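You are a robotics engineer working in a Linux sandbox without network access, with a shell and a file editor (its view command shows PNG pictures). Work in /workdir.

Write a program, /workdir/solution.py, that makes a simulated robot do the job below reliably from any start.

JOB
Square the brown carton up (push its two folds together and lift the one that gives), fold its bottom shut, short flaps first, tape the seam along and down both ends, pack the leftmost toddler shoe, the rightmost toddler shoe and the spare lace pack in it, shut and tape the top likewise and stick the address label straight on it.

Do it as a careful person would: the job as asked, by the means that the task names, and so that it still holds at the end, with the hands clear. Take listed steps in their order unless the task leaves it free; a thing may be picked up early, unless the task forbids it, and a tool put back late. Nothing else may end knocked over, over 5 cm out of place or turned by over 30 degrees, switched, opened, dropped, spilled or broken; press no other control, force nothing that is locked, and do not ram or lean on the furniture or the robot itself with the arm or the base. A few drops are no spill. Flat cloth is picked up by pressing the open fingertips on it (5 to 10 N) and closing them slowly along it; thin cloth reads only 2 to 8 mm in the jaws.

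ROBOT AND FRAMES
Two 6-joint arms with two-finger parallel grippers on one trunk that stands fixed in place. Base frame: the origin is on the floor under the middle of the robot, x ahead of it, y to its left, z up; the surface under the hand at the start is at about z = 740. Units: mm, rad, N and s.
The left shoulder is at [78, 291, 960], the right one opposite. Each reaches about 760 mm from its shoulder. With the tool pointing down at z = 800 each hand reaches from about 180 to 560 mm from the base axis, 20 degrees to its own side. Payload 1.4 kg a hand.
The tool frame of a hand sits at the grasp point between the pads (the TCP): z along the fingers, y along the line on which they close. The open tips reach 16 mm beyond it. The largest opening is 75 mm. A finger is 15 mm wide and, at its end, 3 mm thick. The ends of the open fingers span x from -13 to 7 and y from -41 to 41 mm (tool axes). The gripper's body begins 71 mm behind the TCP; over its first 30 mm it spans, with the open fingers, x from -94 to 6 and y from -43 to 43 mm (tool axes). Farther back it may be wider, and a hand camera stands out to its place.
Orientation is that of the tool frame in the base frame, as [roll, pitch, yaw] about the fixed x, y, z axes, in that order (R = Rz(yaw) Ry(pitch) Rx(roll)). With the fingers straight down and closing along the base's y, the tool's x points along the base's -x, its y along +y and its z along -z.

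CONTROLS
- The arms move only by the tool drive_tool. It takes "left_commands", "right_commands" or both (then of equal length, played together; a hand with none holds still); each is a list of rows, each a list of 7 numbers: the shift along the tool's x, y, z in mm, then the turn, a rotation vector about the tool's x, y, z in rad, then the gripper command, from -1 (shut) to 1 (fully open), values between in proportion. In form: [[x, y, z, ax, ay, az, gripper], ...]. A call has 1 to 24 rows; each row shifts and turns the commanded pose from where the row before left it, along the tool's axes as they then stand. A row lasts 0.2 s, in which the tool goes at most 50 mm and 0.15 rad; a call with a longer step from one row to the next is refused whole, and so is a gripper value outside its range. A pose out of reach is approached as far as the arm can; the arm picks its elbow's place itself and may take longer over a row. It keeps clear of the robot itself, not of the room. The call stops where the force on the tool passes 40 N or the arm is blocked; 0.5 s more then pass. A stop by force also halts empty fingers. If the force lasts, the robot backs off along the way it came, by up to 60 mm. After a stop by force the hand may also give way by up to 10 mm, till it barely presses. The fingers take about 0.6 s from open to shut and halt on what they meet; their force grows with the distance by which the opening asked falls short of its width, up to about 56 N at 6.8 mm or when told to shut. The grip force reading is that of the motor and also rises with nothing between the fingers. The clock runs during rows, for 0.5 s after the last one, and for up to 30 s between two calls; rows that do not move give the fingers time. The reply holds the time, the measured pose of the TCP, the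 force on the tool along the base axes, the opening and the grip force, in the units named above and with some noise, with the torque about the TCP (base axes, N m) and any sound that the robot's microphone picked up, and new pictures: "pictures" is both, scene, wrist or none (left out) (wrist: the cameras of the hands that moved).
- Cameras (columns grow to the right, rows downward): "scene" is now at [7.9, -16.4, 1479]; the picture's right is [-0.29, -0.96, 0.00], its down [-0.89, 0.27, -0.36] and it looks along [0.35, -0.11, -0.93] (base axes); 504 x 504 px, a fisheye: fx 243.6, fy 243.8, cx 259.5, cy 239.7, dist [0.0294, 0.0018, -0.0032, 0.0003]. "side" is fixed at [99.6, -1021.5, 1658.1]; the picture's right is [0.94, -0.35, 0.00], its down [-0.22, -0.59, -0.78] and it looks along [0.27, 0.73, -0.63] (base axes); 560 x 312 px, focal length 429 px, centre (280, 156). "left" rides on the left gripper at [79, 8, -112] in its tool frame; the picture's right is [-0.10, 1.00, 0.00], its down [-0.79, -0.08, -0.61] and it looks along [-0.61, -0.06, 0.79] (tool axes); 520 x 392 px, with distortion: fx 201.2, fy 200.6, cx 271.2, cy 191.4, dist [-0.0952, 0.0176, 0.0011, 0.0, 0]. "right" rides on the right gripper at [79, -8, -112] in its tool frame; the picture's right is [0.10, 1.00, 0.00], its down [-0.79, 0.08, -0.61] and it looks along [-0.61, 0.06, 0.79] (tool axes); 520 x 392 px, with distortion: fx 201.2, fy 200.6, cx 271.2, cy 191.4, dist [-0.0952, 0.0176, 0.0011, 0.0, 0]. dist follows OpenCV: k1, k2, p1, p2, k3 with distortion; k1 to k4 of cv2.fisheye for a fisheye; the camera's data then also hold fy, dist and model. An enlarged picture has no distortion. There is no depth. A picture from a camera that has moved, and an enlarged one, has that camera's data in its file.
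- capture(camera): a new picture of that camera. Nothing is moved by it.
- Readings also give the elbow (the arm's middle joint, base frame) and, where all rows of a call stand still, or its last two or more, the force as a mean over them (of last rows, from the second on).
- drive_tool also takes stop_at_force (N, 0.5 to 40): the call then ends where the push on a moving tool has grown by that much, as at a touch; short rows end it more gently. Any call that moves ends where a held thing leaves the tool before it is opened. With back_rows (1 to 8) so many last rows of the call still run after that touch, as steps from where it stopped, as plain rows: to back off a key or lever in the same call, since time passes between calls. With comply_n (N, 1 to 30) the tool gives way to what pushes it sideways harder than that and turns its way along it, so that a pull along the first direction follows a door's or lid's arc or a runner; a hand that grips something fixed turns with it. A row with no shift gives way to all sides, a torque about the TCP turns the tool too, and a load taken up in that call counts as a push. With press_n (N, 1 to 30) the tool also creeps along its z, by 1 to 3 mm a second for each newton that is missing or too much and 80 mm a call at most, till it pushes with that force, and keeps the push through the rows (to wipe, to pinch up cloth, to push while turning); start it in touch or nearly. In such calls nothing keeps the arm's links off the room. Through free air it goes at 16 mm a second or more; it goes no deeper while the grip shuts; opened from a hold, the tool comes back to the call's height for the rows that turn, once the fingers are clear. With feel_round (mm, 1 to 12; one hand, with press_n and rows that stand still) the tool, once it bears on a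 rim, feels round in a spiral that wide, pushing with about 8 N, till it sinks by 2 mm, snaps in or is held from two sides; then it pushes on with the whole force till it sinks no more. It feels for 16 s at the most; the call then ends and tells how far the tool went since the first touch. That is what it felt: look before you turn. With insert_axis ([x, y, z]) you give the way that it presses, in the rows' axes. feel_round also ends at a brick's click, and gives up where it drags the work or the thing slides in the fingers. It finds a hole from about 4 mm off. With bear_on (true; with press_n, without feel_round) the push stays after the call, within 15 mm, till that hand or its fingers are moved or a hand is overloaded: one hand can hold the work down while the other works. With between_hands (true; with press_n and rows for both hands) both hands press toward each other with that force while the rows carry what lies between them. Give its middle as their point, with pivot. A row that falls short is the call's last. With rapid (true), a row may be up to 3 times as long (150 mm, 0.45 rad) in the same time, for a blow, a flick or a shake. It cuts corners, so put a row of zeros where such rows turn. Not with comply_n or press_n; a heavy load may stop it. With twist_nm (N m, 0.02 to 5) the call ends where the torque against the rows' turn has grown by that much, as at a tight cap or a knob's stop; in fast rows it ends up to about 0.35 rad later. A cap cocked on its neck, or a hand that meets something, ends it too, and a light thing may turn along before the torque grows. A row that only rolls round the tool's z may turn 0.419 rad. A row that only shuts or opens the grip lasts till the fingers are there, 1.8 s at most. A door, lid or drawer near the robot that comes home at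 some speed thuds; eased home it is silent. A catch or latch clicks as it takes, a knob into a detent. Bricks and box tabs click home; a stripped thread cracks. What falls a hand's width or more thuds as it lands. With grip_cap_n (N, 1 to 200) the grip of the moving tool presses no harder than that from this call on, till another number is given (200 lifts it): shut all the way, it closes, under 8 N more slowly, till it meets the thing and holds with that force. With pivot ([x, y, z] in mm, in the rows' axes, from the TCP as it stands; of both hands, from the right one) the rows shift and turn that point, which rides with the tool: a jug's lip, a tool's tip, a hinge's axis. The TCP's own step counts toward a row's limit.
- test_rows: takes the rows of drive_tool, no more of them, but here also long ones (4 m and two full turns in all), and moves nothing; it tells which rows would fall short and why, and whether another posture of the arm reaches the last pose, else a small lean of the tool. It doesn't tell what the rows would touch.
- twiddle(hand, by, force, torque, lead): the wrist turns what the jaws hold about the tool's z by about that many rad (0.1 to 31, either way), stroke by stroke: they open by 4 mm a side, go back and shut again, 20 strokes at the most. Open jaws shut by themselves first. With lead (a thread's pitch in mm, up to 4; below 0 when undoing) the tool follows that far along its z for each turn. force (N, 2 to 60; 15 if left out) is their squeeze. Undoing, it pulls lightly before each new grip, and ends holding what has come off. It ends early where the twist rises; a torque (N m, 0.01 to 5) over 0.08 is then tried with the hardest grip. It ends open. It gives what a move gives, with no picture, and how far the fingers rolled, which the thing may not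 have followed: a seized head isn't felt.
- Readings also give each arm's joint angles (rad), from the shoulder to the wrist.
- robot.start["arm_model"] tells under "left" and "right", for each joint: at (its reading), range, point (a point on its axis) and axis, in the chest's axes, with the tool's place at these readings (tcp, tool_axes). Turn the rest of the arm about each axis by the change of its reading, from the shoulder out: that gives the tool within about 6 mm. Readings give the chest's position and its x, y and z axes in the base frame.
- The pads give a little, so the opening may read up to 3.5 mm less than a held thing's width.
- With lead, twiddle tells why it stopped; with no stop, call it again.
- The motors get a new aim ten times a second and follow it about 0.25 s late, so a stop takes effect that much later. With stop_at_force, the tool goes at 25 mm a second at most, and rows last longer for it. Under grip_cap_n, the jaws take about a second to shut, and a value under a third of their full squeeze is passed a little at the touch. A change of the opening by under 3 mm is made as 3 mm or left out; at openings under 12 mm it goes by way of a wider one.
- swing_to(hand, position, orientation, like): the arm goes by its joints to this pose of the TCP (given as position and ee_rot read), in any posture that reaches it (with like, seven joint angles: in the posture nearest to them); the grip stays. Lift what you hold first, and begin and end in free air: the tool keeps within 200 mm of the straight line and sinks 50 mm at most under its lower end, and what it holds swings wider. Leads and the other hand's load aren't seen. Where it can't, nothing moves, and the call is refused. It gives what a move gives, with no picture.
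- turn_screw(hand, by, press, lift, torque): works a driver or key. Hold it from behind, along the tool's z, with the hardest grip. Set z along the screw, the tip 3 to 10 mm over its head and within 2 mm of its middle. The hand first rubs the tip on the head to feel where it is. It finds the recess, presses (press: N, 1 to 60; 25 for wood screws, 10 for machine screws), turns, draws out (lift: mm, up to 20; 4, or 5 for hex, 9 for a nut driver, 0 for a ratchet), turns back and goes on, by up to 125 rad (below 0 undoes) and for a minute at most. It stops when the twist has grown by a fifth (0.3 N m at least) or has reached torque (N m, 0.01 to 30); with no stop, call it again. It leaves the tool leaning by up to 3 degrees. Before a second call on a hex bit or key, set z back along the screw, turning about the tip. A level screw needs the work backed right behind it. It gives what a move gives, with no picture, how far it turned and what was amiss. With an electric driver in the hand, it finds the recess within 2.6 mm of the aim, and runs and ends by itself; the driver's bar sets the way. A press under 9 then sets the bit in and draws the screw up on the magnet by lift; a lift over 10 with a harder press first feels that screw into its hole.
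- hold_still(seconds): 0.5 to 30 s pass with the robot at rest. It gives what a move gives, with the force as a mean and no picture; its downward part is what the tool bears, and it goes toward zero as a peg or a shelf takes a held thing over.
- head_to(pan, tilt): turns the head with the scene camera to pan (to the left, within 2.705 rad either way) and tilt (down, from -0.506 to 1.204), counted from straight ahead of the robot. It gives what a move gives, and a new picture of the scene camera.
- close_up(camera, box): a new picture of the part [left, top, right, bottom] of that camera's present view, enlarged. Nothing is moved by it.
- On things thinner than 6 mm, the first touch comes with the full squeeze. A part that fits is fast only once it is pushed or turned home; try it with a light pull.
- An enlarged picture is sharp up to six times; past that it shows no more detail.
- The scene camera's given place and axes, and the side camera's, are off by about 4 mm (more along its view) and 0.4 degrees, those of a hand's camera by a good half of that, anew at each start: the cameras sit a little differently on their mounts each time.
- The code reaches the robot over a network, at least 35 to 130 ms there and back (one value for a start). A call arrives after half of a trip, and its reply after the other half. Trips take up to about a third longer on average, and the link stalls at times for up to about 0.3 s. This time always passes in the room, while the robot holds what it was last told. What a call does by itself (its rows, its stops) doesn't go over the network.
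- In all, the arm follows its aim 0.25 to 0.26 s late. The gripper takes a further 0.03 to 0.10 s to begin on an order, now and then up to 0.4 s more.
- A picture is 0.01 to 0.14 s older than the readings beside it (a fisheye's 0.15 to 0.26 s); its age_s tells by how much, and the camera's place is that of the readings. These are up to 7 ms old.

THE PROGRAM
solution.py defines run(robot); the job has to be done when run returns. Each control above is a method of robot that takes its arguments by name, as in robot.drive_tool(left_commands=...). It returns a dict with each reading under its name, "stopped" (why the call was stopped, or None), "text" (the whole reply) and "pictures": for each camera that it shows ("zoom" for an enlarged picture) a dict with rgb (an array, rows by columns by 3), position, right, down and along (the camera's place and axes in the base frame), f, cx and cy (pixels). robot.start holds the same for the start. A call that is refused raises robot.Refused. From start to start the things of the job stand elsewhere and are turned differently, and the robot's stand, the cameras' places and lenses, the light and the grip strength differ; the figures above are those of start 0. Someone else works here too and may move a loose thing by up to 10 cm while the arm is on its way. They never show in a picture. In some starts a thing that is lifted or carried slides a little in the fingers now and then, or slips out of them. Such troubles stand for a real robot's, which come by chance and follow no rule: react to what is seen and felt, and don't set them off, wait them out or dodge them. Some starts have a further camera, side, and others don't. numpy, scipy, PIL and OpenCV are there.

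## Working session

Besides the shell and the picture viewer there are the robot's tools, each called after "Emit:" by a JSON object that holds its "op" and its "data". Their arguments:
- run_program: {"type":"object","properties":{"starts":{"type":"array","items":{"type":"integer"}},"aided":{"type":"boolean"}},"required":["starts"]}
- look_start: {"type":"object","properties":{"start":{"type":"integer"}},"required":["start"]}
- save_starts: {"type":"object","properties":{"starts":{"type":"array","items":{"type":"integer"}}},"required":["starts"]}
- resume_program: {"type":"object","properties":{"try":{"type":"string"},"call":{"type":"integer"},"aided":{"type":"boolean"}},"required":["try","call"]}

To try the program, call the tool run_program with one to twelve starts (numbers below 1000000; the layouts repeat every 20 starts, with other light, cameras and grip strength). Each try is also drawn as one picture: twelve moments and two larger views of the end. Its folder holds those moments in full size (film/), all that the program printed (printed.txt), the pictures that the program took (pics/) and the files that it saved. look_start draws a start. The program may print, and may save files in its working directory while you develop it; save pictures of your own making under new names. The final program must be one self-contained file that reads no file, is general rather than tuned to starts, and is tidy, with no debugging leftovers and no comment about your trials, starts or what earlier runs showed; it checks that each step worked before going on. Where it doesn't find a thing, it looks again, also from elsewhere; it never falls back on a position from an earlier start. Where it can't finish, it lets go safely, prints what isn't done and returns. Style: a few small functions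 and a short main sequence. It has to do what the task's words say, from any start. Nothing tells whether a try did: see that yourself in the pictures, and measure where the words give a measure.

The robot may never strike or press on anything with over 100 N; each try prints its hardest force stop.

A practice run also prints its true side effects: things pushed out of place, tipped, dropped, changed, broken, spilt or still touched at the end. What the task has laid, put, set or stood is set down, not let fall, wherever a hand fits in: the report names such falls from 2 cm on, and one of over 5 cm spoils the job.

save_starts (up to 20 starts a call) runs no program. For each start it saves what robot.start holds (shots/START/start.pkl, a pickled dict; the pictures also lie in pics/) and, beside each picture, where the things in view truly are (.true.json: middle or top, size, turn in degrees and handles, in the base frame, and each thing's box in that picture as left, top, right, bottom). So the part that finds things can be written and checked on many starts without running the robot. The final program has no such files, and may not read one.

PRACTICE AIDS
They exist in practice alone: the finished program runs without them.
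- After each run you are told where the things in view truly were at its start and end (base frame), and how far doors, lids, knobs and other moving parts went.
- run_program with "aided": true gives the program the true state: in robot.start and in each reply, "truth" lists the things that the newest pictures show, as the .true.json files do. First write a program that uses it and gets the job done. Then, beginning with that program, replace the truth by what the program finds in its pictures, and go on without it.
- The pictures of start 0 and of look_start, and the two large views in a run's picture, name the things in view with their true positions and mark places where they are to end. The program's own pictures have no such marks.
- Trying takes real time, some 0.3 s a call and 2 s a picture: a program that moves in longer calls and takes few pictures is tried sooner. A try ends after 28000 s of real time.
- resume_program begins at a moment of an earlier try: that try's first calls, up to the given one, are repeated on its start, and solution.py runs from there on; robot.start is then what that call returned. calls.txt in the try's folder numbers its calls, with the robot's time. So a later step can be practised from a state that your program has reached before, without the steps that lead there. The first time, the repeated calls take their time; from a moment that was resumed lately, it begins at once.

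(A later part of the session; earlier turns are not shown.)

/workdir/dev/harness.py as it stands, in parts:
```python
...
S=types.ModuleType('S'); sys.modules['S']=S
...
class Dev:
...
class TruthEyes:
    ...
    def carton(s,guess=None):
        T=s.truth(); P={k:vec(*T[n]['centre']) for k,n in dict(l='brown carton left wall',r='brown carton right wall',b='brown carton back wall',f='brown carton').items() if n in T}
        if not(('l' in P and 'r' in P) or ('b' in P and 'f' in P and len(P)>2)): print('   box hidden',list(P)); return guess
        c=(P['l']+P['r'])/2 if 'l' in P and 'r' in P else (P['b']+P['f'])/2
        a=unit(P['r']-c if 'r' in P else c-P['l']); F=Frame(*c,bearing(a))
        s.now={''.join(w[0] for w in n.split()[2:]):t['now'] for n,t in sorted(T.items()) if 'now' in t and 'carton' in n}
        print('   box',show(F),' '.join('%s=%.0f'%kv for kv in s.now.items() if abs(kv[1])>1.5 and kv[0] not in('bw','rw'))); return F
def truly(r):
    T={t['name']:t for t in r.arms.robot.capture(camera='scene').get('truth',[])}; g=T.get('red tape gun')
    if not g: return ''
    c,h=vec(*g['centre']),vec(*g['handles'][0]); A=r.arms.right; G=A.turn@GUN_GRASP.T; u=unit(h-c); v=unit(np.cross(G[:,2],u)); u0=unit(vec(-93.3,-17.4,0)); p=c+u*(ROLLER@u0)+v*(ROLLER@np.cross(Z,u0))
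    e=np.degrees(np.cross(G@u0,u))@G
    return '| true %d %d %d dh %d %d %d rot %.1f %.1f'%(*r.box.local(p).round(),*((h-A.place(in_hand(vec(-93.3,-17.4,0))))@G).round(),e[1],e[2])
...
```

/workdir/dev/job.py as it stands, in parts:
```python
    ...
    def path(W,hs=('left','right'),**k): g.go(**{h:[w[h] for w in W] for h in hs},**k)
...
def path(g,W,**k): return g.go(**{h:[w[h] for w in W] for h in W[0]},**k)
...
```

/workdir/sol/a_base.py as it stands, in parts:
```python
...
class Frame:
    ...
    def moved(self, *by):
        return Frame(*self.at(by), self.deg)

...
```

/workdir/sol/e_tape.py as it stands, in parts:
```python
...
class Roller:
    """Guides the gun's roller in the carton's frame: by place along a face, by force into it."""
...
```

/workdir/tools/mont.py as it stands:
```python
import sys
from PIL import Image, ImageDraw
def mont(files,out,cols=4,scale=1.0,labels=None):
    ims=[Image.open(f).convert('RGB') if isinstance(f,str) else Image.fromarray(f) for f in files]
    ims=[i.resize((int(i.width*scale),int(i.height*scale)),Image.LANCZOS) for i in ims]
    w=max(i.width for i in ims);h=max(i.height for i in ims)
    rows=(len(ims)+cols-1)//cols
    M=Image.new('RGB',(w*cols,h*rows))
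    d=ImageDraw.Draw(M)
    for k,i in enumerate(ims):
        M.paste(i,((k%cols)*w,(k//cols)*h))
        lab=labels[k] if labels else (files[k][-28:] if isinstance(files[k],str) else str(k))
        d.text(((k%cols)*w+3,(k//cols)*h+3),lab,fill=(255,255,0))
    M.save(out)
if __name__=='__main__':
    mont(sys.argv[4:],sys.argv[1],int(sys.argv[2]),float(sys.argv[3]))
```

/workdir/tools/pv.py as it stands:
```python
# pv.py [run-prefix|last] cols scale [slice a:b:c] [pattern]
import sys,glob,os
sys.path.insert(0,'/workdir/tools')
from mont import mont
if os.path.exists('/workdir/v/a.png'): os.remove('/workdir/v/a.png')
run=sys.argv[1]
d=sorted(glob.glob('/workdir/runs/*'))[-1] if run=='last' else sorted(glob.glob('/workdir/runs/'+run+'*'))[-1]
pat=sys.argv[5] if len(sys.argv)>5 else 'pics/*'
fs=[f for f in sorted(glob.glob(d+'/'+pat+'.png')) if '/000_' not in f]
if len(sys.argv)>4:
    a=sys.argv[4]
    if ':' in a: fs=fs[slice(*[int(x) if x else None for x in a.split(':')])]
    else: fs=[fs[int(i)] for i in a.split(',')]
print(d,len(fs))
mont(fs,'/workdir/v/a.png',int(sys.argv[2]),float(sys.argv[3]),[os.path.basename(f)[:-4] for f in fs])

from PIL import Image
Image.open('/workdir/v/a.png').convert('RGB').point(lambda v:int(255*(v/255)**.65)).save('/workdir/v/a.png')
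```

View /workdir/v/a.png

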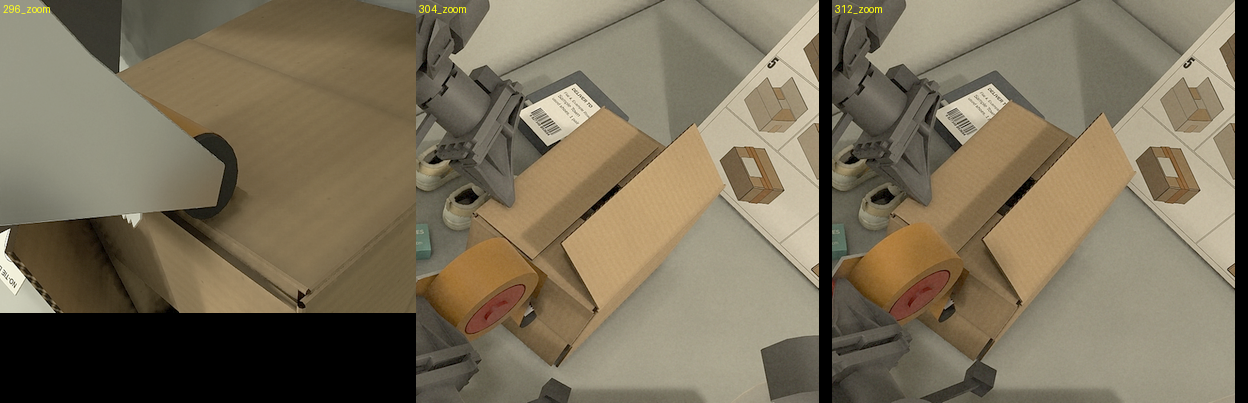

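```bash
cd /workdir; ls runs/067_start8/film; sed -n '203p;215p;222p;228p;235p;242p;246p' runs/067_start8/calls.txt; python3 - <<'E'
from PIL import Image
import glob,numpy as np
f=sorted(glob.glob('/workdir/runs/067_start8/film/*.png')); ims=[np.array(Image.open(x).convert('RGB').crop((300,110,480,250)).resize((270,210))) for x in f[:12]]
Image.fromarray(np.vstack([np.hstack(ims[i:i+4]) for i in(0,4,8)])).save('/workdir/v/a.png')
E
```

```text
00_272s.png
01_303s.png
02_320s.png
03_347s.png
04_348s.png
05_351s.png
06_353s.png
07_356s.png
08_356s.png
09_361s.png
10_365s.png
11_365s.png
203 277.7 s drive_tool
215 295.9 s drive_tool
222 306.5 s drive_tool
228 319.6 s drive_tool
235 337.4 s drive_tool
242 344.9 s drive_tool
246 347.9 s capture
```

View /workdir/v/a.png

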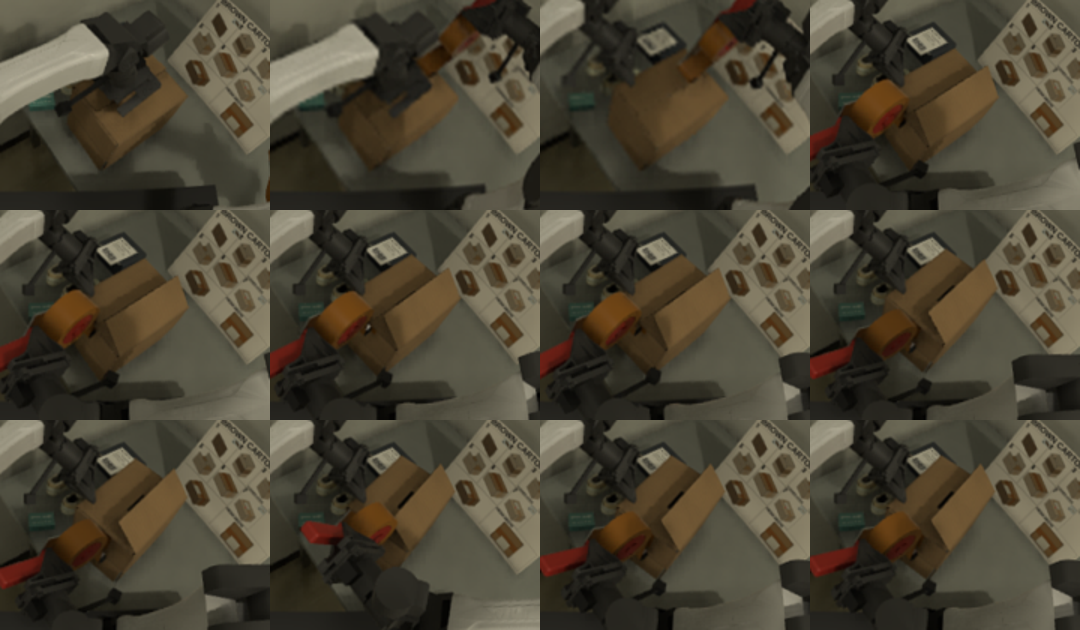

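```bash
cd /workdir; cp solution.py dev/exp067.py; cat > solution.py <<'E'
def run(robot):
    robot.close_up(camera='scene',box=[280,150,400,270])
E
```

```text
(no output)
```

Emit:
{"op": "resume_program", "data": {"try": "067_start8", "call": 235, "aided": true}}

```text
start 8: the program ran to its end; ended at 338 s after 1 calls; force stops 0; side effects: shoe carton back bottom is still touched; parcel gun is still touched; picture: runs/068_start8/film.png
truly, at the start (base frame, mm): toddler shoe middle [606.0, -82.0, 771.0], turned -146.0 degrees; brown carton inside top [330.0, -186.0, 828.0], turned -149.0 degrees; toddler shoe middle [529.0, -128.0, 771.0], turned -152.0 degrees; spare lace pack middle [454.0, -3.0, 754.0], turned -85.0 degrees; address label middle [647.0, -244.0, 815.0], turned -149.0 degrees; brown carton back wall middle [208.0, -313.0, 752.0], turned to 178.0 degrees (shut 90.0, open 0.0); brown carton left wall middle [383.0, -206.0, 749.0], turned to 2.0 degrees (shut 90.0, open 0.0); brown carton front top flap middle [402.0, -304.0, 742.0], turned to 0.0 degrees (shut 90.0, open 0.0); brown carton front bottom flap middle [304.0, -144.0, 742.0], turned to 0.0 degrees (shut 90.0, open 0.0); brown carton back top flap middle [257.0, -393.0, 752.0], turned to 0.0 degrees (shut 90.0, open 0.0); brown carton back bottom flap middle [160.0, -233.0, 752.0], turned to 0.0 degrees (shut 90.0, open 0.0); brown carton left top flap middle [430.0, -283.0, 749.0], turned to 0.0 degrees (shut 90.0, open 0.0); brown carton left bottom flap middle [337.0, -129.0, 749.0], turned to 0.0 degrees (shut 90.0, open 0.0); label feeder middle [660.0, -266.0, 777.0], turned -149.0 degrees; carton leaflet middle [504.0, -634.0, 873.0], turned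 -149.0 degrees; red tape gun middle [59.0, -609.0, 769.0], turned 31.0 degrees
truly, at the end (base frame, mm): brown carton middle [306.0, -266.0, 876.0], turned -57.0 degrees; toddler shoe middle [606.0, -82.0, 771.0], turned -146.0 degrees; brown carton inside top [379.0, -219.0, 921.0], turned -57.0 degrees; toddler shoe middle [529.0, -128.0, 771.0], turned -152.0 degrees; spare lace pack middle [454.0, -3.0, 754.0], turned -85.0 degrees; address label middle [647.0, -244.0, 815.0], turned -149.0 degrees; red tape gun middle [293.0, -69.0, 1056.0], turned -54.0 degrees; brown carton left bottom flap middle [337.0, -157.0, 923.0], turned to 90.5 degrees (shut 90.0, open 0.0); brown carton back bottom flap middle [419.0, -201.0, 927.0], turned to 90.1 degrees (shut 90.0, open 0.0); brown carton left wall middle [315.0, -120.0, 876.0], turned to 87.7 degrees (shut 90.0, open 0.0); brown carton back wall middle [456.0, -178.0, 876.0], turned to 92.3 degrees (shut 90.0, open 0.0); brown carton front bottom flap middle [343.0, -243.0, 927.0], turned to 90.3 degrees (shut 90.0, open 0.0); brown carton left top flap middle [315.0, -120.0, 786.0], turned to 0.0 degrees (shut 90.0, open 0.0); brown carton right bottom flap middle [425.0, -287.0, 922.0], turned to 91.9 degrees (shut 90.0, open 0.0); brown carton right wall middle [447.0, -325.0, 876.0], turned to 87.7 degrees (shut 90.0, open 0.0); brown carton front top flap middle [308.0, -265.0, 783.0], turned to 2.8 degrees (shut 90.0, open 0.0)
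truly, parts that move: brown carton back wall turns from 90 (shut) to 0 (open) degrees: 178 at the start, 92.3 to 178 on the way, 92.3 at the end; brown carton left wall turns from 90 (shut) to 0 (open) degrees: 2 at the start, 2 to 87.7 on the way, 87.7 at the end; brown carton front top flap turns from 90 (shut) to 0 (open) degrees: 0 at the start, 0 to 5.7 on the way, 2.8 at the end; brown carton front bottom flap turns from 90 (shut) to 0 (open) degrees: 0 at the start, 0 to 90.3 on the way, 90.3 at the end; brown carton back top flap turns from 90 (shut) to 0 (open) degrees: 0 at the start, 0 to 0 on the way, 0 at the end; brown carton back bottom flap turns from 90 (shut) to 0 (open) degrees: 0 at the start, 0 to 90.1 on the way, 90.1 at the end; brown carton left top flap turns from 90 (shut) to 0 (open) degrees: 0 at the start, 0 to 0 on the way, 0 at the end; brown carton left bottom flap turns from 90 (shut) to 0 (open) degrees: 0 at the start, 0 to 90.5 on the way, 90.5 at the end
```

```bash
cd /workdir; python3 tools/pv.py last 1 1 0:3 'pics/*[mt]'
```

```text
/workdir/runs/068_start8 1
```

View /workdir/v/a.png

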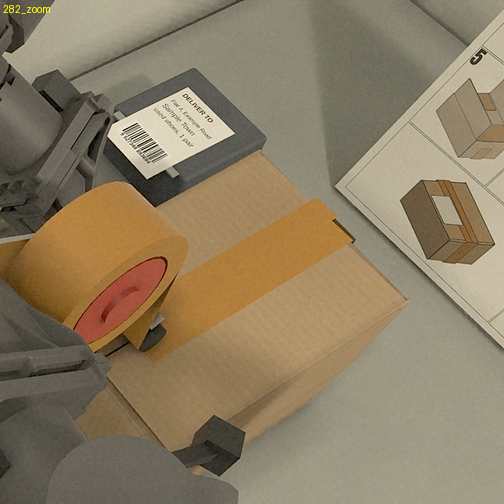

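```bash
cd /workdir; cat > solution.py <<'E'
import sys; sys.path.insert(0,'/workdir/dev')
from harness import *
def run(robot):
    d=Dev(robot); arms,eyes=d.arms,d.eyes
    roller=Roller(arms,None); roller.__dict__.update(d.v['r']); top=d.v['top']; box=roller.box
    S.truly=truly
    def look(): eyes.carton(); robot.close_up(camera='scene',box=[280,150,400,270])
    print(truly(roller)); look()
    roller.box=box.moved(0,-15,0); roller.force=NIL
    roller.go(roller.x, top - 27, 26); look()
    roller.go(roller.x, top - 27, 26, 2); look()
    roller.go(roller.x, top - 27, 26, 5.5); look()
E
```

```text
(no output)
```

Emit:
{"op": "resume_program", "data": {"try": "067_start8", "call": 242, "aided": true}}

```text
start 8: the program ran to its end; ended at 352 s after 19 calls; force stops 0; side effects: shoe carton back bottom is still touched; parcel gun is still touched; picture: runs/069_start8/film.png
truly, at the start (base frame, mm): toddler shoe middle [606.0, -82.0, 771.0], turned -146.0 degrees; brown carton inside top [330.0, -186.0, 828.0], turned -149.0 degrees; toddler shoe middle [529.0, -128.0, 771.0], turned -152.0 degrees; spare lace pack middle [454.0, -3.0, 754.0], turned -85.0 degrees; address label middle [647.0, -244.0, 815.0], turned -149.0 degrees; brown carton back wall middle [208.0, -313.0, 752.0], turned to 178.0 degrees (shut 90.0, open 0.0); brown carton left wall middle [383.0, -206.0, 749.0], turned to 2.0 degrees (shut 90.0, open 0.0); brown carton front top flap middle [402.0, -304.0, 742.0], turned to 0.0 degrees (shut 90.0, open 0.0); brown carton front bottom flap middle [304.0, -144.0, 742.0], turned to 0.0 degrees (shut 90.0, open 0.0); brown carton back top flap middle [257.0, -393.0, 752.0], turned to 0.0 degrees (shut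 90.0, open 0.0); brown carton back bottom flap middle [160.0, -233.0, 752.0], turned to 0.0 degrees (shut 90.0, open 0.0); brown carton left top flap middle [430.0, -283.0, 749.0], turned to 0.0 degrees (shut 90.0, open 0.0); brown carton left bottom flap middle [337.0, -129.0, 749.0], turned to 0.0 degrees (shut 90.0, open 0.0); label feeder middle [660.0, -266.0, 777.0], turned -149.0 degrees; carton leaflet middle [504.0, -634.0, 873.0], turned -149.0 degrees; red tape gun middle [59.0, -609.0, 769.0], turned 31.0 degrees
truly, at the end (base frame, mm): brown carton middle [308.0, -267.0, 876.0], turned -57.0 degrees; toddler shoe middle [606.0, -82.0, 771.0], turned -146.0 degrees; brown carton inside top [380.0, -220.0, 921.0], turned -57.0 degrees; toddler shoe middle [529.0, -128.0, 771.0], turned -152.0 degrees; spare lace pack middle [454.0, -3.0, 754.0], turned -85.0 degrees; address label middle [647.0, -244.0, 815.0], turned -149.0 degrees; red tape gun middle [249.0, -26.0, 1031.0], turned -53.0 degrees; brown carton left bottom flap middle [338.0, -157.0, 923.0], turned to 90.5 degrees (shut 90.0, open 0.0); brown carton back bottom flap middle [421.0, -201.0, 927.0], turned to 90.2 degrees (shut 90.0, open 0.0); brown carton left wall middle [316.0, -120.0, 876.0], turned to 87.7 degrees (shut 90.0, open 0.0); brown carton back wall middle [457.0, -178.0, 876.0], turned to 92.3 degrees (shut 90.0, open 0.0); brown carton front bottom flap middle [344.0, -243.0, 927.0], turned to 90.3 degrees (shut 90.0, open 0.0); brown carton left top flap middle [316.0, -120.0, 787.0], turned to 0.0 degrees (shut 90.0, open 0.0); brown carton right bottom flap middle [426.0, -287.0, 922.0], turned to 91.9 degrees (shut 90.0, open 0.0); brown carton back top flap middle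 [457.0, -177.0, 783.0], turned to -1.0 degrees (shut 90.0, open 0.0); brown carton right wall middle [449.0, -324.0, 876.0], turned to 87.7 degrees (shut 90.0, open 0.0)
truly, parts that move: brown carton back wall turns from 90 (shut) to 0 (open) degrees: 178 at the start, 92.3 to 178 on the way, 92.3 at the end; brown carton left wall turns from 90 (shut) to 0 (open) degrees: 2 at the start, 2 to 87.7 on the way, 87.7 at the end; brown carton front top flap turns from 90 (shut) to 0 (open) degrees: 0 at the start, 0 to 0 on the way, 0 at the end; brown carton front bottom flap turns from 90 (shut) to 0 (open) degrees: 0 at the start, 0 to 90.3 on the way, 90.3 at the end; brown carton back top flap turns from 90 (shut) to 0 (open) degrees: 0 at the start, -1.7 to 0 on the way, -1 at the end; brown carton back bottom flap turns from 90 (shut) to 0 (open) degrees: 0 at the start, 0 to 90.2 on the way, 90.2 at the end; brown carton left top flap turns from 90 (shut) to 0 (open) degrees: 0 at the start, 0 to 0 on the way, 0 at the end; brown carton left bottom flap turns from 90 (shut) to 0 (open) degrees: 0 at the start, 0 to 90.5 on the way, 90.5 at the end
resumed runs/067_start8/ck_edge.pkl
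| true -137 11 49 dh -5 -7 -2 rot 2.9 -1.4
   box (381,-222,876,-57) bbf=90 btf=-2 fbf=90 lbf=90 lw=88 rbf=92
  -150 39 26 > -149 2 43 F -0.7 -1.4 -0.7  | true -136 16 44 dh -4 -7 -2 rot 2.8 -1.9
   box (381,-222,876,-57) bbf=90 btf=-2 fbf=90 lbf=90 lw=88 rbf=92
  -149 39 26 > -146 0 41 F 1.9 -1.4 -1.3  rip | true -137 15 42 dh -7 -6 -1 rot 3.8 -2.4
   box (381,-222,876,-57) bbf=90 btf=-2 fbf=90 lbf=90 lw=88 rbf=92
  -146 39 26 > -144 0 40 F 5.3 -1.4 -1.6  | true -135 15 44 dh -9 -5 -1 rot 3.7 -2.0
   box (382,-222,876,-57) bbf=90 fbf=90 lbf=90 lw=88 rbf=92
```

```bash
cd /workdir; python3 tools/pv.py last 4 .55 0:4 'pics/*[mt]'
```

```text
/workdir/runs/069_start8 4
```

View /workdir/v/a.png

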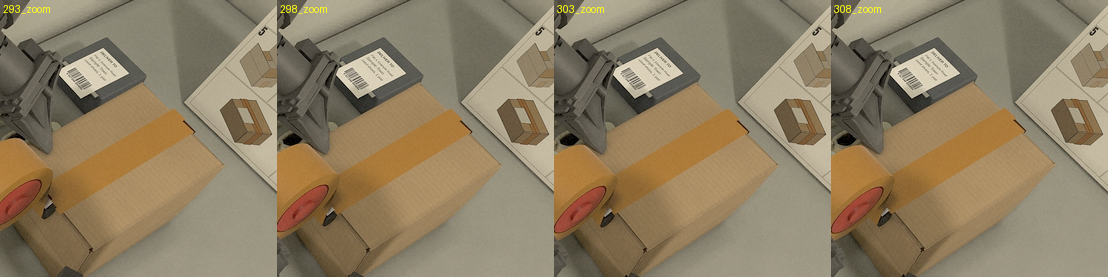

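```bash
cd /workdir; cat > solution.py <<'E'
import sys; sys.path.insert(0,'/workdir/dev')
def run(robot):
    print(robot.start['time'],robot.start['right_position'])
    for t in robot.capture(camera='scene')['truth']:
        if 'gun' in t['name']: print(t)
E
sed -n '236,246p' runs/067_start8/calls.txt | tr '\n' ';'; ls runs/067_start8/pics | head -20 | tr '\n' ' '
```

```text
236 338.6 s drive_tool;237 339.7 s drive_tool;238 340.7 s drive_tool;239 341.8 s drive_tool;240 342.6 s drive_tool;241 343.6 s drive_tool;242 344.9 s drive_tool;243 346.4 s drive_tool;244 346.5 s capture;245 347.8 s drive_tool;246 347.9 s capture;243_side.json 243_side.png 289_scene.json 289_scene.png 291_scene.json 291_scene.png 293_scene.json 293_scene.png 295_scene.json 295_scene.png 296_zoom.json 296_zoom.png 298_scene.json 298_scene.png 300_scene.json 300_scene.png 302_scene.json 302_scene.png 303_scene.json 303_scene.png 
```

Emit:
{"op": "resume_program", "data": {"try": "067_start8", "call": 243, "aided": true}}

```text
start 8: the program ran to its end; ended at 347 s after 1 calls; force stops 0; side effects: shoe carton back bottom is still touched; parcel gun is still touched; picture: runs/070_start8/film.png
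truly, at the start (base frame, mm): toddler shoe middle [606.0, -82.0, 771.0], turned -146.0 degrees; brown carton inside top [330.0, -186.0, 828.0], turned -149.0 degrees; toddler shoe middle [529.0, -128.0, 771.0], turned -152.0 degrees; spare lace pack middle [454.0, -3.0, 754.0], turned -85.0 degrees; address label middle [647.0, -244.0, 815.0], turned -149.0 degrees; brown carton back wall middle [208.0, -313.0, 752.0], turned to 178.0 degrees (shut 90.0, open 0.0); brown carton left wall middle [383.0, -206.0, 749.0], turned to 2.0 degrees (shut 90.0, open 0.0); brown carton front top flap middle [402.0, -304.0, 742.0], turned to 0.0 degrees (shut 90.0, open 0.0); brown carton front bottom flap middle [304.0, -144.0, 742.0], turned to 0.0 degrees (shut 90.0, open 0.0); brown carton back top flap middle [257.0, -393.0, 752.0], turned to 0.0 degrees (shut 90.0, open 0.0); brown carton back bottom flap middle [160.0, -233.0, 752.0], turned to 0.0 degrees (shut 90.0, open 0.0); brown carton left top flap middle [430.0, -283.0, 749.0], turned to 0.0 degrees (shut 90.0, open 0.0); brown carton left bottom flap middle [337.0, -129.0, 749.0], turned to 0.0 degrees (shut 90.0, open 0.0); label feeder middle [660.0, -266.0, 777.0], turned -149.0 degrees; carton leaflet middle [504.0, -634.0, 873.0], turned -149.0 degrees; red tape gun middle [59.0, -609.0, 769.0], turned 31.0 degrees
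truly, at the end (base frame, mm): brown carton middle [306.0, -267.0, 876.0], turned -57.0 degrees; toddler shoe middle [606.0, -82.0, 771.0], turned -146.0 degrees; brown carton inside top [379.0, -219.0, 921.0], turned -57.0 degrees; toddler shoe middle [529.0, -128.0, 771.0], turned -152.0 degrees; spare lace pack middle [454.0, -3.0, 754.0], turned -85.0 degrees; address label middle [647.0, -244.0, 815.0], turned -149.0 degrees; red tape gun middle [251.0, -25.0, 1032.0], turned -54.0 degrees; brown carton left bottom flap middle [337.0, -157.0, 923.0], turned to 90.5 degrees (shut 90.0, open 0.0); brown carton back bottom flap middle [419.0, -201.0, 927.0], turned to 90.2 degrees (shut 90.0, open 0.0); brown carton left wall middle [315.0, -120.0, 876.0], turned to 87.7 degrees (shut 90.0, open 0.0); brown carton back wall middle [456.0, -178.0, 876.0], turned to 92.3 degrees (shut 90.0, open 0.0); brown carton front bottom flap middle [343.0, -243.0, 927.0], turned to 90.3 degrees (shut 90.0, open 0.0); brown carton left top flap middle [315.0, -120.0, 786.0], turned to 0.0 degrees (shut 90.0, open 0.0); brown carton right bottom flap middle [425.0, -287.0, 922.0], turned to 91.9 degrees (shut 90.0, open 0.0); brown carton back top flap middle [457.0, -177.0, 783.0], turned to -1.6 degrees (shut 90.0, open 0.0); brown carton right wall middle [447.0, -325.0, 876.0], turned to 87.7 degrees (shut 90.0, open 0.0)
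truly, parts that move: brown carton back wall turns from 90 (shut) to 0 (open) degrees: 178 at the start, 92.3 to 178 on the way, 92.3 at the end; brown carton left wall turns from 90 (shut) to 0 (open) degrees: 2 at the start, 2 to 87.7 on the way, 87.7 at the end; brown carton front top flap turns from 90 (shut) to 0 (open) degrees: 0 at the start, 0 to 0 on the way, 0 at the end; brown carton front bottom flap turns from 90 (shut) to 0 (open) degrees: 0 at the start, 0 to 90.3 on the way, 90.3 at the end; brown carton back top flap turns from 90 (shut) to 0 (open) degrees: 0 at the start, -1.6 to 0 on the way, -1.6 at the end; brown carton back bottom flap turns from 90 (shut) to 0 (open) degrees: 0 at the start, 0 to 90.2 on the way, 90.2 at the end; brown carton left top flap turns from 90 (shut) to 0 (open) degrees: 0 at the start, 0 to 0 on the way, 0 at the end; brown carton left bottom flap turns from 90 (shut) to 0 (open) degrees: 0 at the start, 0 to 90.5 on the way, 90.5 at the end
346.7 [223.9, 11.1, 1046.3]
{'name': 'red tape gun', 'centre': [251.0, -25.0, 1032.0], 'size': [307.0, 125.0, 58.0], 'yaw': -54.0, 'tilt': 89, 'foot_top_z': [903.0, 1162.0], 'handles': [[197.0, 48.0, 1063.0]]}
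```

```bash
cd /workdir && ls && ls sol dev tools && wc -l sol/* && cat sol/a_base.py
```

```text
dev
looks
pics
runs
shots
sol
solution.py
start0
tools
v
dev:
__pycache__
cam.py
col.py
d0.py
exp043.py
exp067.py
fitcol.py
gun.py
harness.py
job.py
kin.py
mock.py
plan2.py
plan3.py
plan4.py
plan5.py
plan_flaps.py
plan_tape.py
rig.py
styles.py

sol:
a_base.py
c_flat.py
d_box.py
e_tape.py

tools:
dry.py
handerr.py
layouts.py
maps.py
mont.py
pv.py
t_box.py
t_flat.py
t_pinch.py
t_spot.py
  313 sol/a_base.py
  105 sol/c_flat.py
  171 sol/d_box.py
  131 sol/e_tape.py
  720 total
"""Set up, tape, pack, shut and label a carton with two arms. Units: mm, N, degrees (joints in rad)."""
from collections import namedtuple
from dataclasses import dataclass, field, replace

import cv2
import numpy as np
from scipy.optimize import least_squares, minimize
from scipy.spatial.transform import Rotation

TABLE = 740.0
X, Y, Z = np.eye(3)
NIL = np.zeros(3)
TIP = np.array([-3.0, 0.0, 13.0])    # middle of the shut fingertips, tool axes

# The tool's point `at` is to be at `point` and push with `push` there; jaw is the opening (None: as it is).
Goal = namedtuple("Goal", "point turn jaw push at", defaults=(None, NIL, TIP))


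class Trouble(Exception):
    """A step did not work."""


# ---------------------------------------------------------------- geometry

def vec(*values):
    return np.array(values, float)


def unit(v):
    return v / np.linalg.norm(v)


def sin(deg):
    return np.sin(np.radians(deg))


def cos(deg):
    return np.cos(np.radians(deg))


def heading(deg):
    return vec(cos(deg), sin(deg), 0)


def bearing(v):
    return np.degrees(np.arctan2(v[1], v[0]))


def wrap(deg, period=360):
    return (deg + period / 2) % period - period / 2


def spin(axis, deg):
    """Matrix of a turn about a unit axis."""
    k = np.array([[0, -axis[2], axis[1]], [axis[2], 0, -axis[0]], [-axis[1], axis[0], 0]])
    return np.eye(3) + sin(deg) * k + (1 - cos(deg)) * k @ k


def turn_between(one, other):
    return Rotation.from_matrix(one.T @ other).as_rotvec()


def tool(fingers, camera):
    """Tool axes from the way that the fingers point and the side that the camera is on."""
    z = unit(fingers)
    x = unit(camera - z * (camera @ z))
    return np.c_[x, np.cross(z, x), z]


def slant(toward, deg):
    """Straight down, swung by deg toward a level direction."""
    return toward * sin(deg) - Z * cos(deg)


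class Frame:
    """An upright frame: its origin and the heading of its x axis."""

    def __init__(self, x, y, z, deg):
        self.origin, self.deg, self.turn = vec(x, y, z), deg, spin(Z, deg)

    def at(self, points):
        return self.origin + np.asarray(points) @ self.turn.T

    def local(self, points):
        return (points - self.origin) @ self.turn

    def moved(self, *by):
        return Frame(*self.at(by), self.deg)

    def toward(self, other, part):
        return Frame(*self.origin + (other.origin - self.origin) * part, self.deg + (other.deg - self.deg) * part)

    def apart(self, other):
        """About how far the corners of a carton go from one frame to the other."""
        return np.hypot(*(other.origin - self.origin)[:2]) + 2.5 * abs(other.deg - self.deg)

    def goal(self, point, turn, jaw=None, push=NIL, at=TIP):
        return Goal(self.at(point), self.turn @ turn, jaw, self.turn @ push, at)


def grid(*axes):
    return np.stack(np.meshgrid(*axes, indexing="ij"), -1).reshape(-1, len(axes)).astype(float)


def patch(x0, x1, y0, y1, z=0):
    """Points all over a level rectangle."""
    return grid(np.linspace(x0, x1, 2 + int(x1 - x0) // 25), np.linspace(y0, y1, 2 + int(y1 - y0) // 25), [z])


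# ---------------------------------------------------------------- arms

SIDE = {"left": 1, "right": -1}
SHOULDER = {"left": vec(60, 300, 960), "right": vec(60, -300, 960)}
UPPER_ARM, FOREARM, FOREARM_BEND, WRIST = 264.0, np.hypot(245, 60), np.arctan2(60, 245), 74.0
WRIST_TO_TCP = vec(44, 0, 166.3)
HANGING = np.diag([-1.0, 1.0, -1.0])
LOW = vec(-2.58, -1.53, 0.40, -1.53, 0.04, -2.05)
HIGH = vec(3.01, 2.05, 3.05, 1.53, 3.10, 2.05)
STIFFNESS = vec(80, 80, 80, 10, 10, 10)               # N m / rad
FRICTION = vec(5, 10, 9, 7, 7, 6) / 1000              # how far a moving joint trails its command


def forward(hand, q):
    """TCP, tool axes, and a point and the direction of each joint's axis."""
    k, d = SIDE[hand], np.degrees(q)
    swivel = spin(Z, -k * d[0])
    shoulder = SHOULDER[hand] + swivel @ (20 * X)
    elbow = shoulder + swivel @ spin(Y, d[1]) @ (UPPER_ARM * Z)
    knuckle = elbow + swivel @ spin(Y, d[1] + d[2] - 90) @ vec(245, 0, 60)
    pitched = swivel @ spin(Y, d[1] + d[2] + d[3] - 180)
    wrist = knuckle - pitched @ (WRIST * Z)
    yawed = pitched @ spin(X, k * (d[4] - 90))
    turn = yawed @ spin(Z, k * d[5]) @ HANGING
    points = np.array([SHOULDER[hand], shoulder, elbow, knuckle, wrist, wrist])
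    axes = np.array([-k * Z, swivel[:, 1], swivel[:, 1], swivel[:, 1], k * pitched[:, 0], k * yawed[:, 2]])
    return wrist + turn @ WRIST_TO_TCP, turn, points, axes


def inverse(hand, tcp, turn):
    """Joint angles for a pose, whatever their ranges; too far out, the elbow comes out straight."""
    k, wrist = SIDE[hand], tcp - turn @ WRIST_TO_TCP - SHOULDER[hand]
    swivel = bearing(wrist)
    m = spin(Z, -swivel) @ turn @ HANGING
    pitch = np.arctan2(m[0, 2], m[2, 2])
    out, up = np.hypot(*wrist[:2]) - 20 + WRIST * np.sin(pitch), wrist[2] + WRIST * np.cos(pitch)
    span = np.clip(np.hypot(out, up), 20, UPPER_ARM + FOREARM - 1e-3)
    lift = np.arctan2(out, up) - np.arccos((UPPER_ARM**2 + span**2 - FOREARM**2) / (2 * UPPER_ARM * span))
    elbow = np.pi + FOREARM_BEND - np.arccos((UPPER_ARM**2 + FOREARM**2 - span**2) / (2 * UPPER_ARM * FOREARM))
    return vec(-k * np.radians(swivel), lift, elbow, wrap(pitch - lift - elbow + np.pi, 2 * np.pi),
               np.pi / 2 - k * np.arcsin(np.clip(m[1, 2], -1, 1)), k * np.arctan2(m[1, 0], m[1, 1]))


def mast_overlap(points):
    """By how much the forearm and wrist come too near to the head's mast."""
    links = np.r_[np.linspace(points[2], points[3], 5), points[4:5]]
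    return max(0, 101 - np.hypot(links[:, 0] + 35, links[:, 1]).min())


def posture(hand, goal):
    """Joint angles for a goal; near a limit the tool leans about its point as little as needed."""
    q, low, high = inverse(hand, goal.point - goal.turn @ goal.at, goal.turn), LOW + 0.07, HIGH - 0.07
    if (q > low).all() and (q < high).all() and not mast_overlap(forward(hand, q)[2]):
        return q

    def miss(q):
        tcp, turn, points, _ = forward(hand, q)
        return np.r_[tcp + turn @ goal.at - goal.point, 15 * turn_between(goal.turn, turn), mast_overlap(points) / 3]
    fit = least_squares(miss, np.clip(q, low + 0.05, high - 0.05), bounds=(low, high), xtol=1e-5)
    if np.linalg.norm(fit.fun[:3]) > 8:
        raise Trouble(f"the {hand} hand can't reach {goal.point.round()}")
    return fit.x


def lean(hand, goal):
    """By how many degrees the tool has to lean to get to a goal."""
    try:
        return np.degrees(np.linalg.norm(turn_between(goal.turn, forward(hand, posture(hand, goal))[1])))
    except Trouble:
        return 180


def jacobian(hand, q, at):
    """Metres that the tool's point `at` moves for each rad of each joint."""
    tcp, turn, points, axes = forward(hand, q)
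    return np.cross(axes, tcp + turn @ at - points).T / 1000


class Arm:
    """What one soft arm has been told, and what it takes to make it land or push where it should."""

    def __init__(self, hand, reading):
        self.hand = hand
        self.read(reading)
        self.goal = Goal(self.place(), self.turn)
        self.jaw = np.clip(self.opening, 0, 75)
        self.load = (NIL, 0.0)        # where a held thing's weight acts (tool axes), and how much
        self.restart()

    def read(self, reply):
        self.tcp = vec(*reply[self.hand + "_position"])
        self.turn = Rotation.from_euler("xyz", reply[self.hand + "_ee_rot"]).as_matrix()
        self.opening = reply[self.hand + "_grip_width"]

    def restart(self):
        self.wish = self.told = inverse(self.hand, self.tcp, self.turn)
        self.rub, self.trim = np.zeros(6), NIL

    def place(self, at=TIP):
        return self.tcp + self.turn @ at

    def miss(self):
        return self.goal.point - self.place(self.goal.at)

    def aim(self, goal):
        """Joint command for a goal: its posture, plus what the push, the load and the friction take."""
        q = posture(self.hand, goal)
        torque = jacobian(self.hand, q, goal.at).T @ (goal.push + self.trim)
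        torque += jacobian(self.hand, q, self.load[0]).T @ (Z * self.load[1])
        wish = q + torque / STIFFNESS
        self.rub = np.clip(self.rub + (wish - self.wish) / 0.006, -1, 1)
        self.goal, self.wish, self.jaw = goal, wish, self.jaw if goal.jaw is None else goal.jaw
        return np.clip(wish + self.rub * FRICTION, LOW + 0.01, HIGH - 0.01)

    def rows_to(self, q, count):
        poses = [forward(self.hand, self.told + (q - self.told) * i / count)[:2] for i in range(count + 1)]
        return [[*(r0.T @ (p1 - p0)), *turn_between(r0, r1), self.jaw / 37.5 - 1]
                for (p0, r0), (p1, r1) in zip(poses, poses[1:])]

    def strain(self):
        """The force that the arm spends on top of the goal's push, by how far it is off."""
        j = jacobian(self.hand, inverse(self.hand, self.tcp, self.turn), self.goal.at)
        return self.trim + np.linalg.solve(j / STIFFNESS @ j.T, self.miss() / 1000)

    def learn(self, most):
        trim = 0.25 * self.trim + 0.75 * self.strain()
        self.trim = trim * min(1, most / (np.linalg.norm(trim) + 1e-9))


class Arms:
    def __init__(self, robot):
        self.robot = robot
        self.left, self.right = Arm("left", robot.start), Arm("right", robot.start)
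        self.heard = ""

    def __getitem__(self, hand):
        return getattr(self, hand)

    def call(self, name, **arguments):
        try:
            reply = getattr(self.robot, name)(**arguments)
        except self.robot.Refused as refusal:
            raise Trouble(f"{name} was refused: {refusal}")
        if "left_position" in reply:
            self.left.read(reply)
            self.right.read(reply)
        return reply

    def drive(self, rows):
        self.heard = ""
        for first in range(0, len(next(iter(rows.values()))), 24):
            commands = {f"{hand}_commands": np.array(r[first:first + 24]).tolist() for hand, r in rows.items()}
            reply = self.call("drive_tool", pictures="none", **commands)
            self.heard += reply["text"].partition("heard:")[2]
            if reply["stopped"] or "out of reach" in reply["text"]:
                for hand in rows:
                    self[hand].restart()
                raise Trouble(reply["stopped"] or "an arm fell short")

    def move(self, *steps, speed=30, wait=0, trim=0):
        """Go through steps, each {hand: Goal}, at speed mm a row. With trim, what was missed at the end
        is made up for in the following moves, by so many newtons at most."""
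        hands = [hand for hand in SIDE if any(hand in step for step in steps)]
        rows = {hand: [] for hand in hands}
        for hand in hands if not trim else ():
            self[hand].trim = NIL
        for step in steps:
            aims = {h: self[h].aim(step[h]) if h in step else self[h].told for h in hands}
            count = 1
            while True:
                part = np.array([self[h].rows_to(aims[h], count) for h in hands])
                over = max(np.linalg.norm(part[..., :3], axis=2).max() / speed,
                           np.linalg.norm(part[..., 3:6], axis=2).max() / min(0.145, 0.03 + speed / 250))
                if over <= 1:
                    break
                count = max(count + 1, int(count * over))
            for hand, more in zip(hands, part):
                rows[hand] += more.tolist()
                self[hand].told = aims[hand]
        for hand in hands:
            rows[hand] += [[0] * 6 + rows[hand][-1][6:]] * wait
        self.drive(rows)
        for hand in hands if trim else ():
            self[hand].learn(trim)

    def settle(self, step, speed=20, within=2.5):
        """Go to a step in free air and correct the landing."""
        for hand in step:
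            self[hand].trim = NIL
        for _ in range(3):
            self.move(step, speed=speed, trim=4)
            if all(np.linalg.norm(self[hand].miss()) < within for hand in step):
                break

    def shift(self, speed=20, **by):
        """Shift hands from their last goals, and stop pushing."""
        self.move({h: self[h].goal._replace(point=self[h].goal.point + d, push=NIL) for h, d in by.items()},
                  speed=speed)

    def grip(self, hand, jaw):
        """Open or shut the jaws where the hand is, and tell the opening."""
        self[hand].jaw = jaw
        self.drive({hand: [[0] * 6 + [jaw / 37.5 - 1]] * 3})
        return self[hand].opening
```

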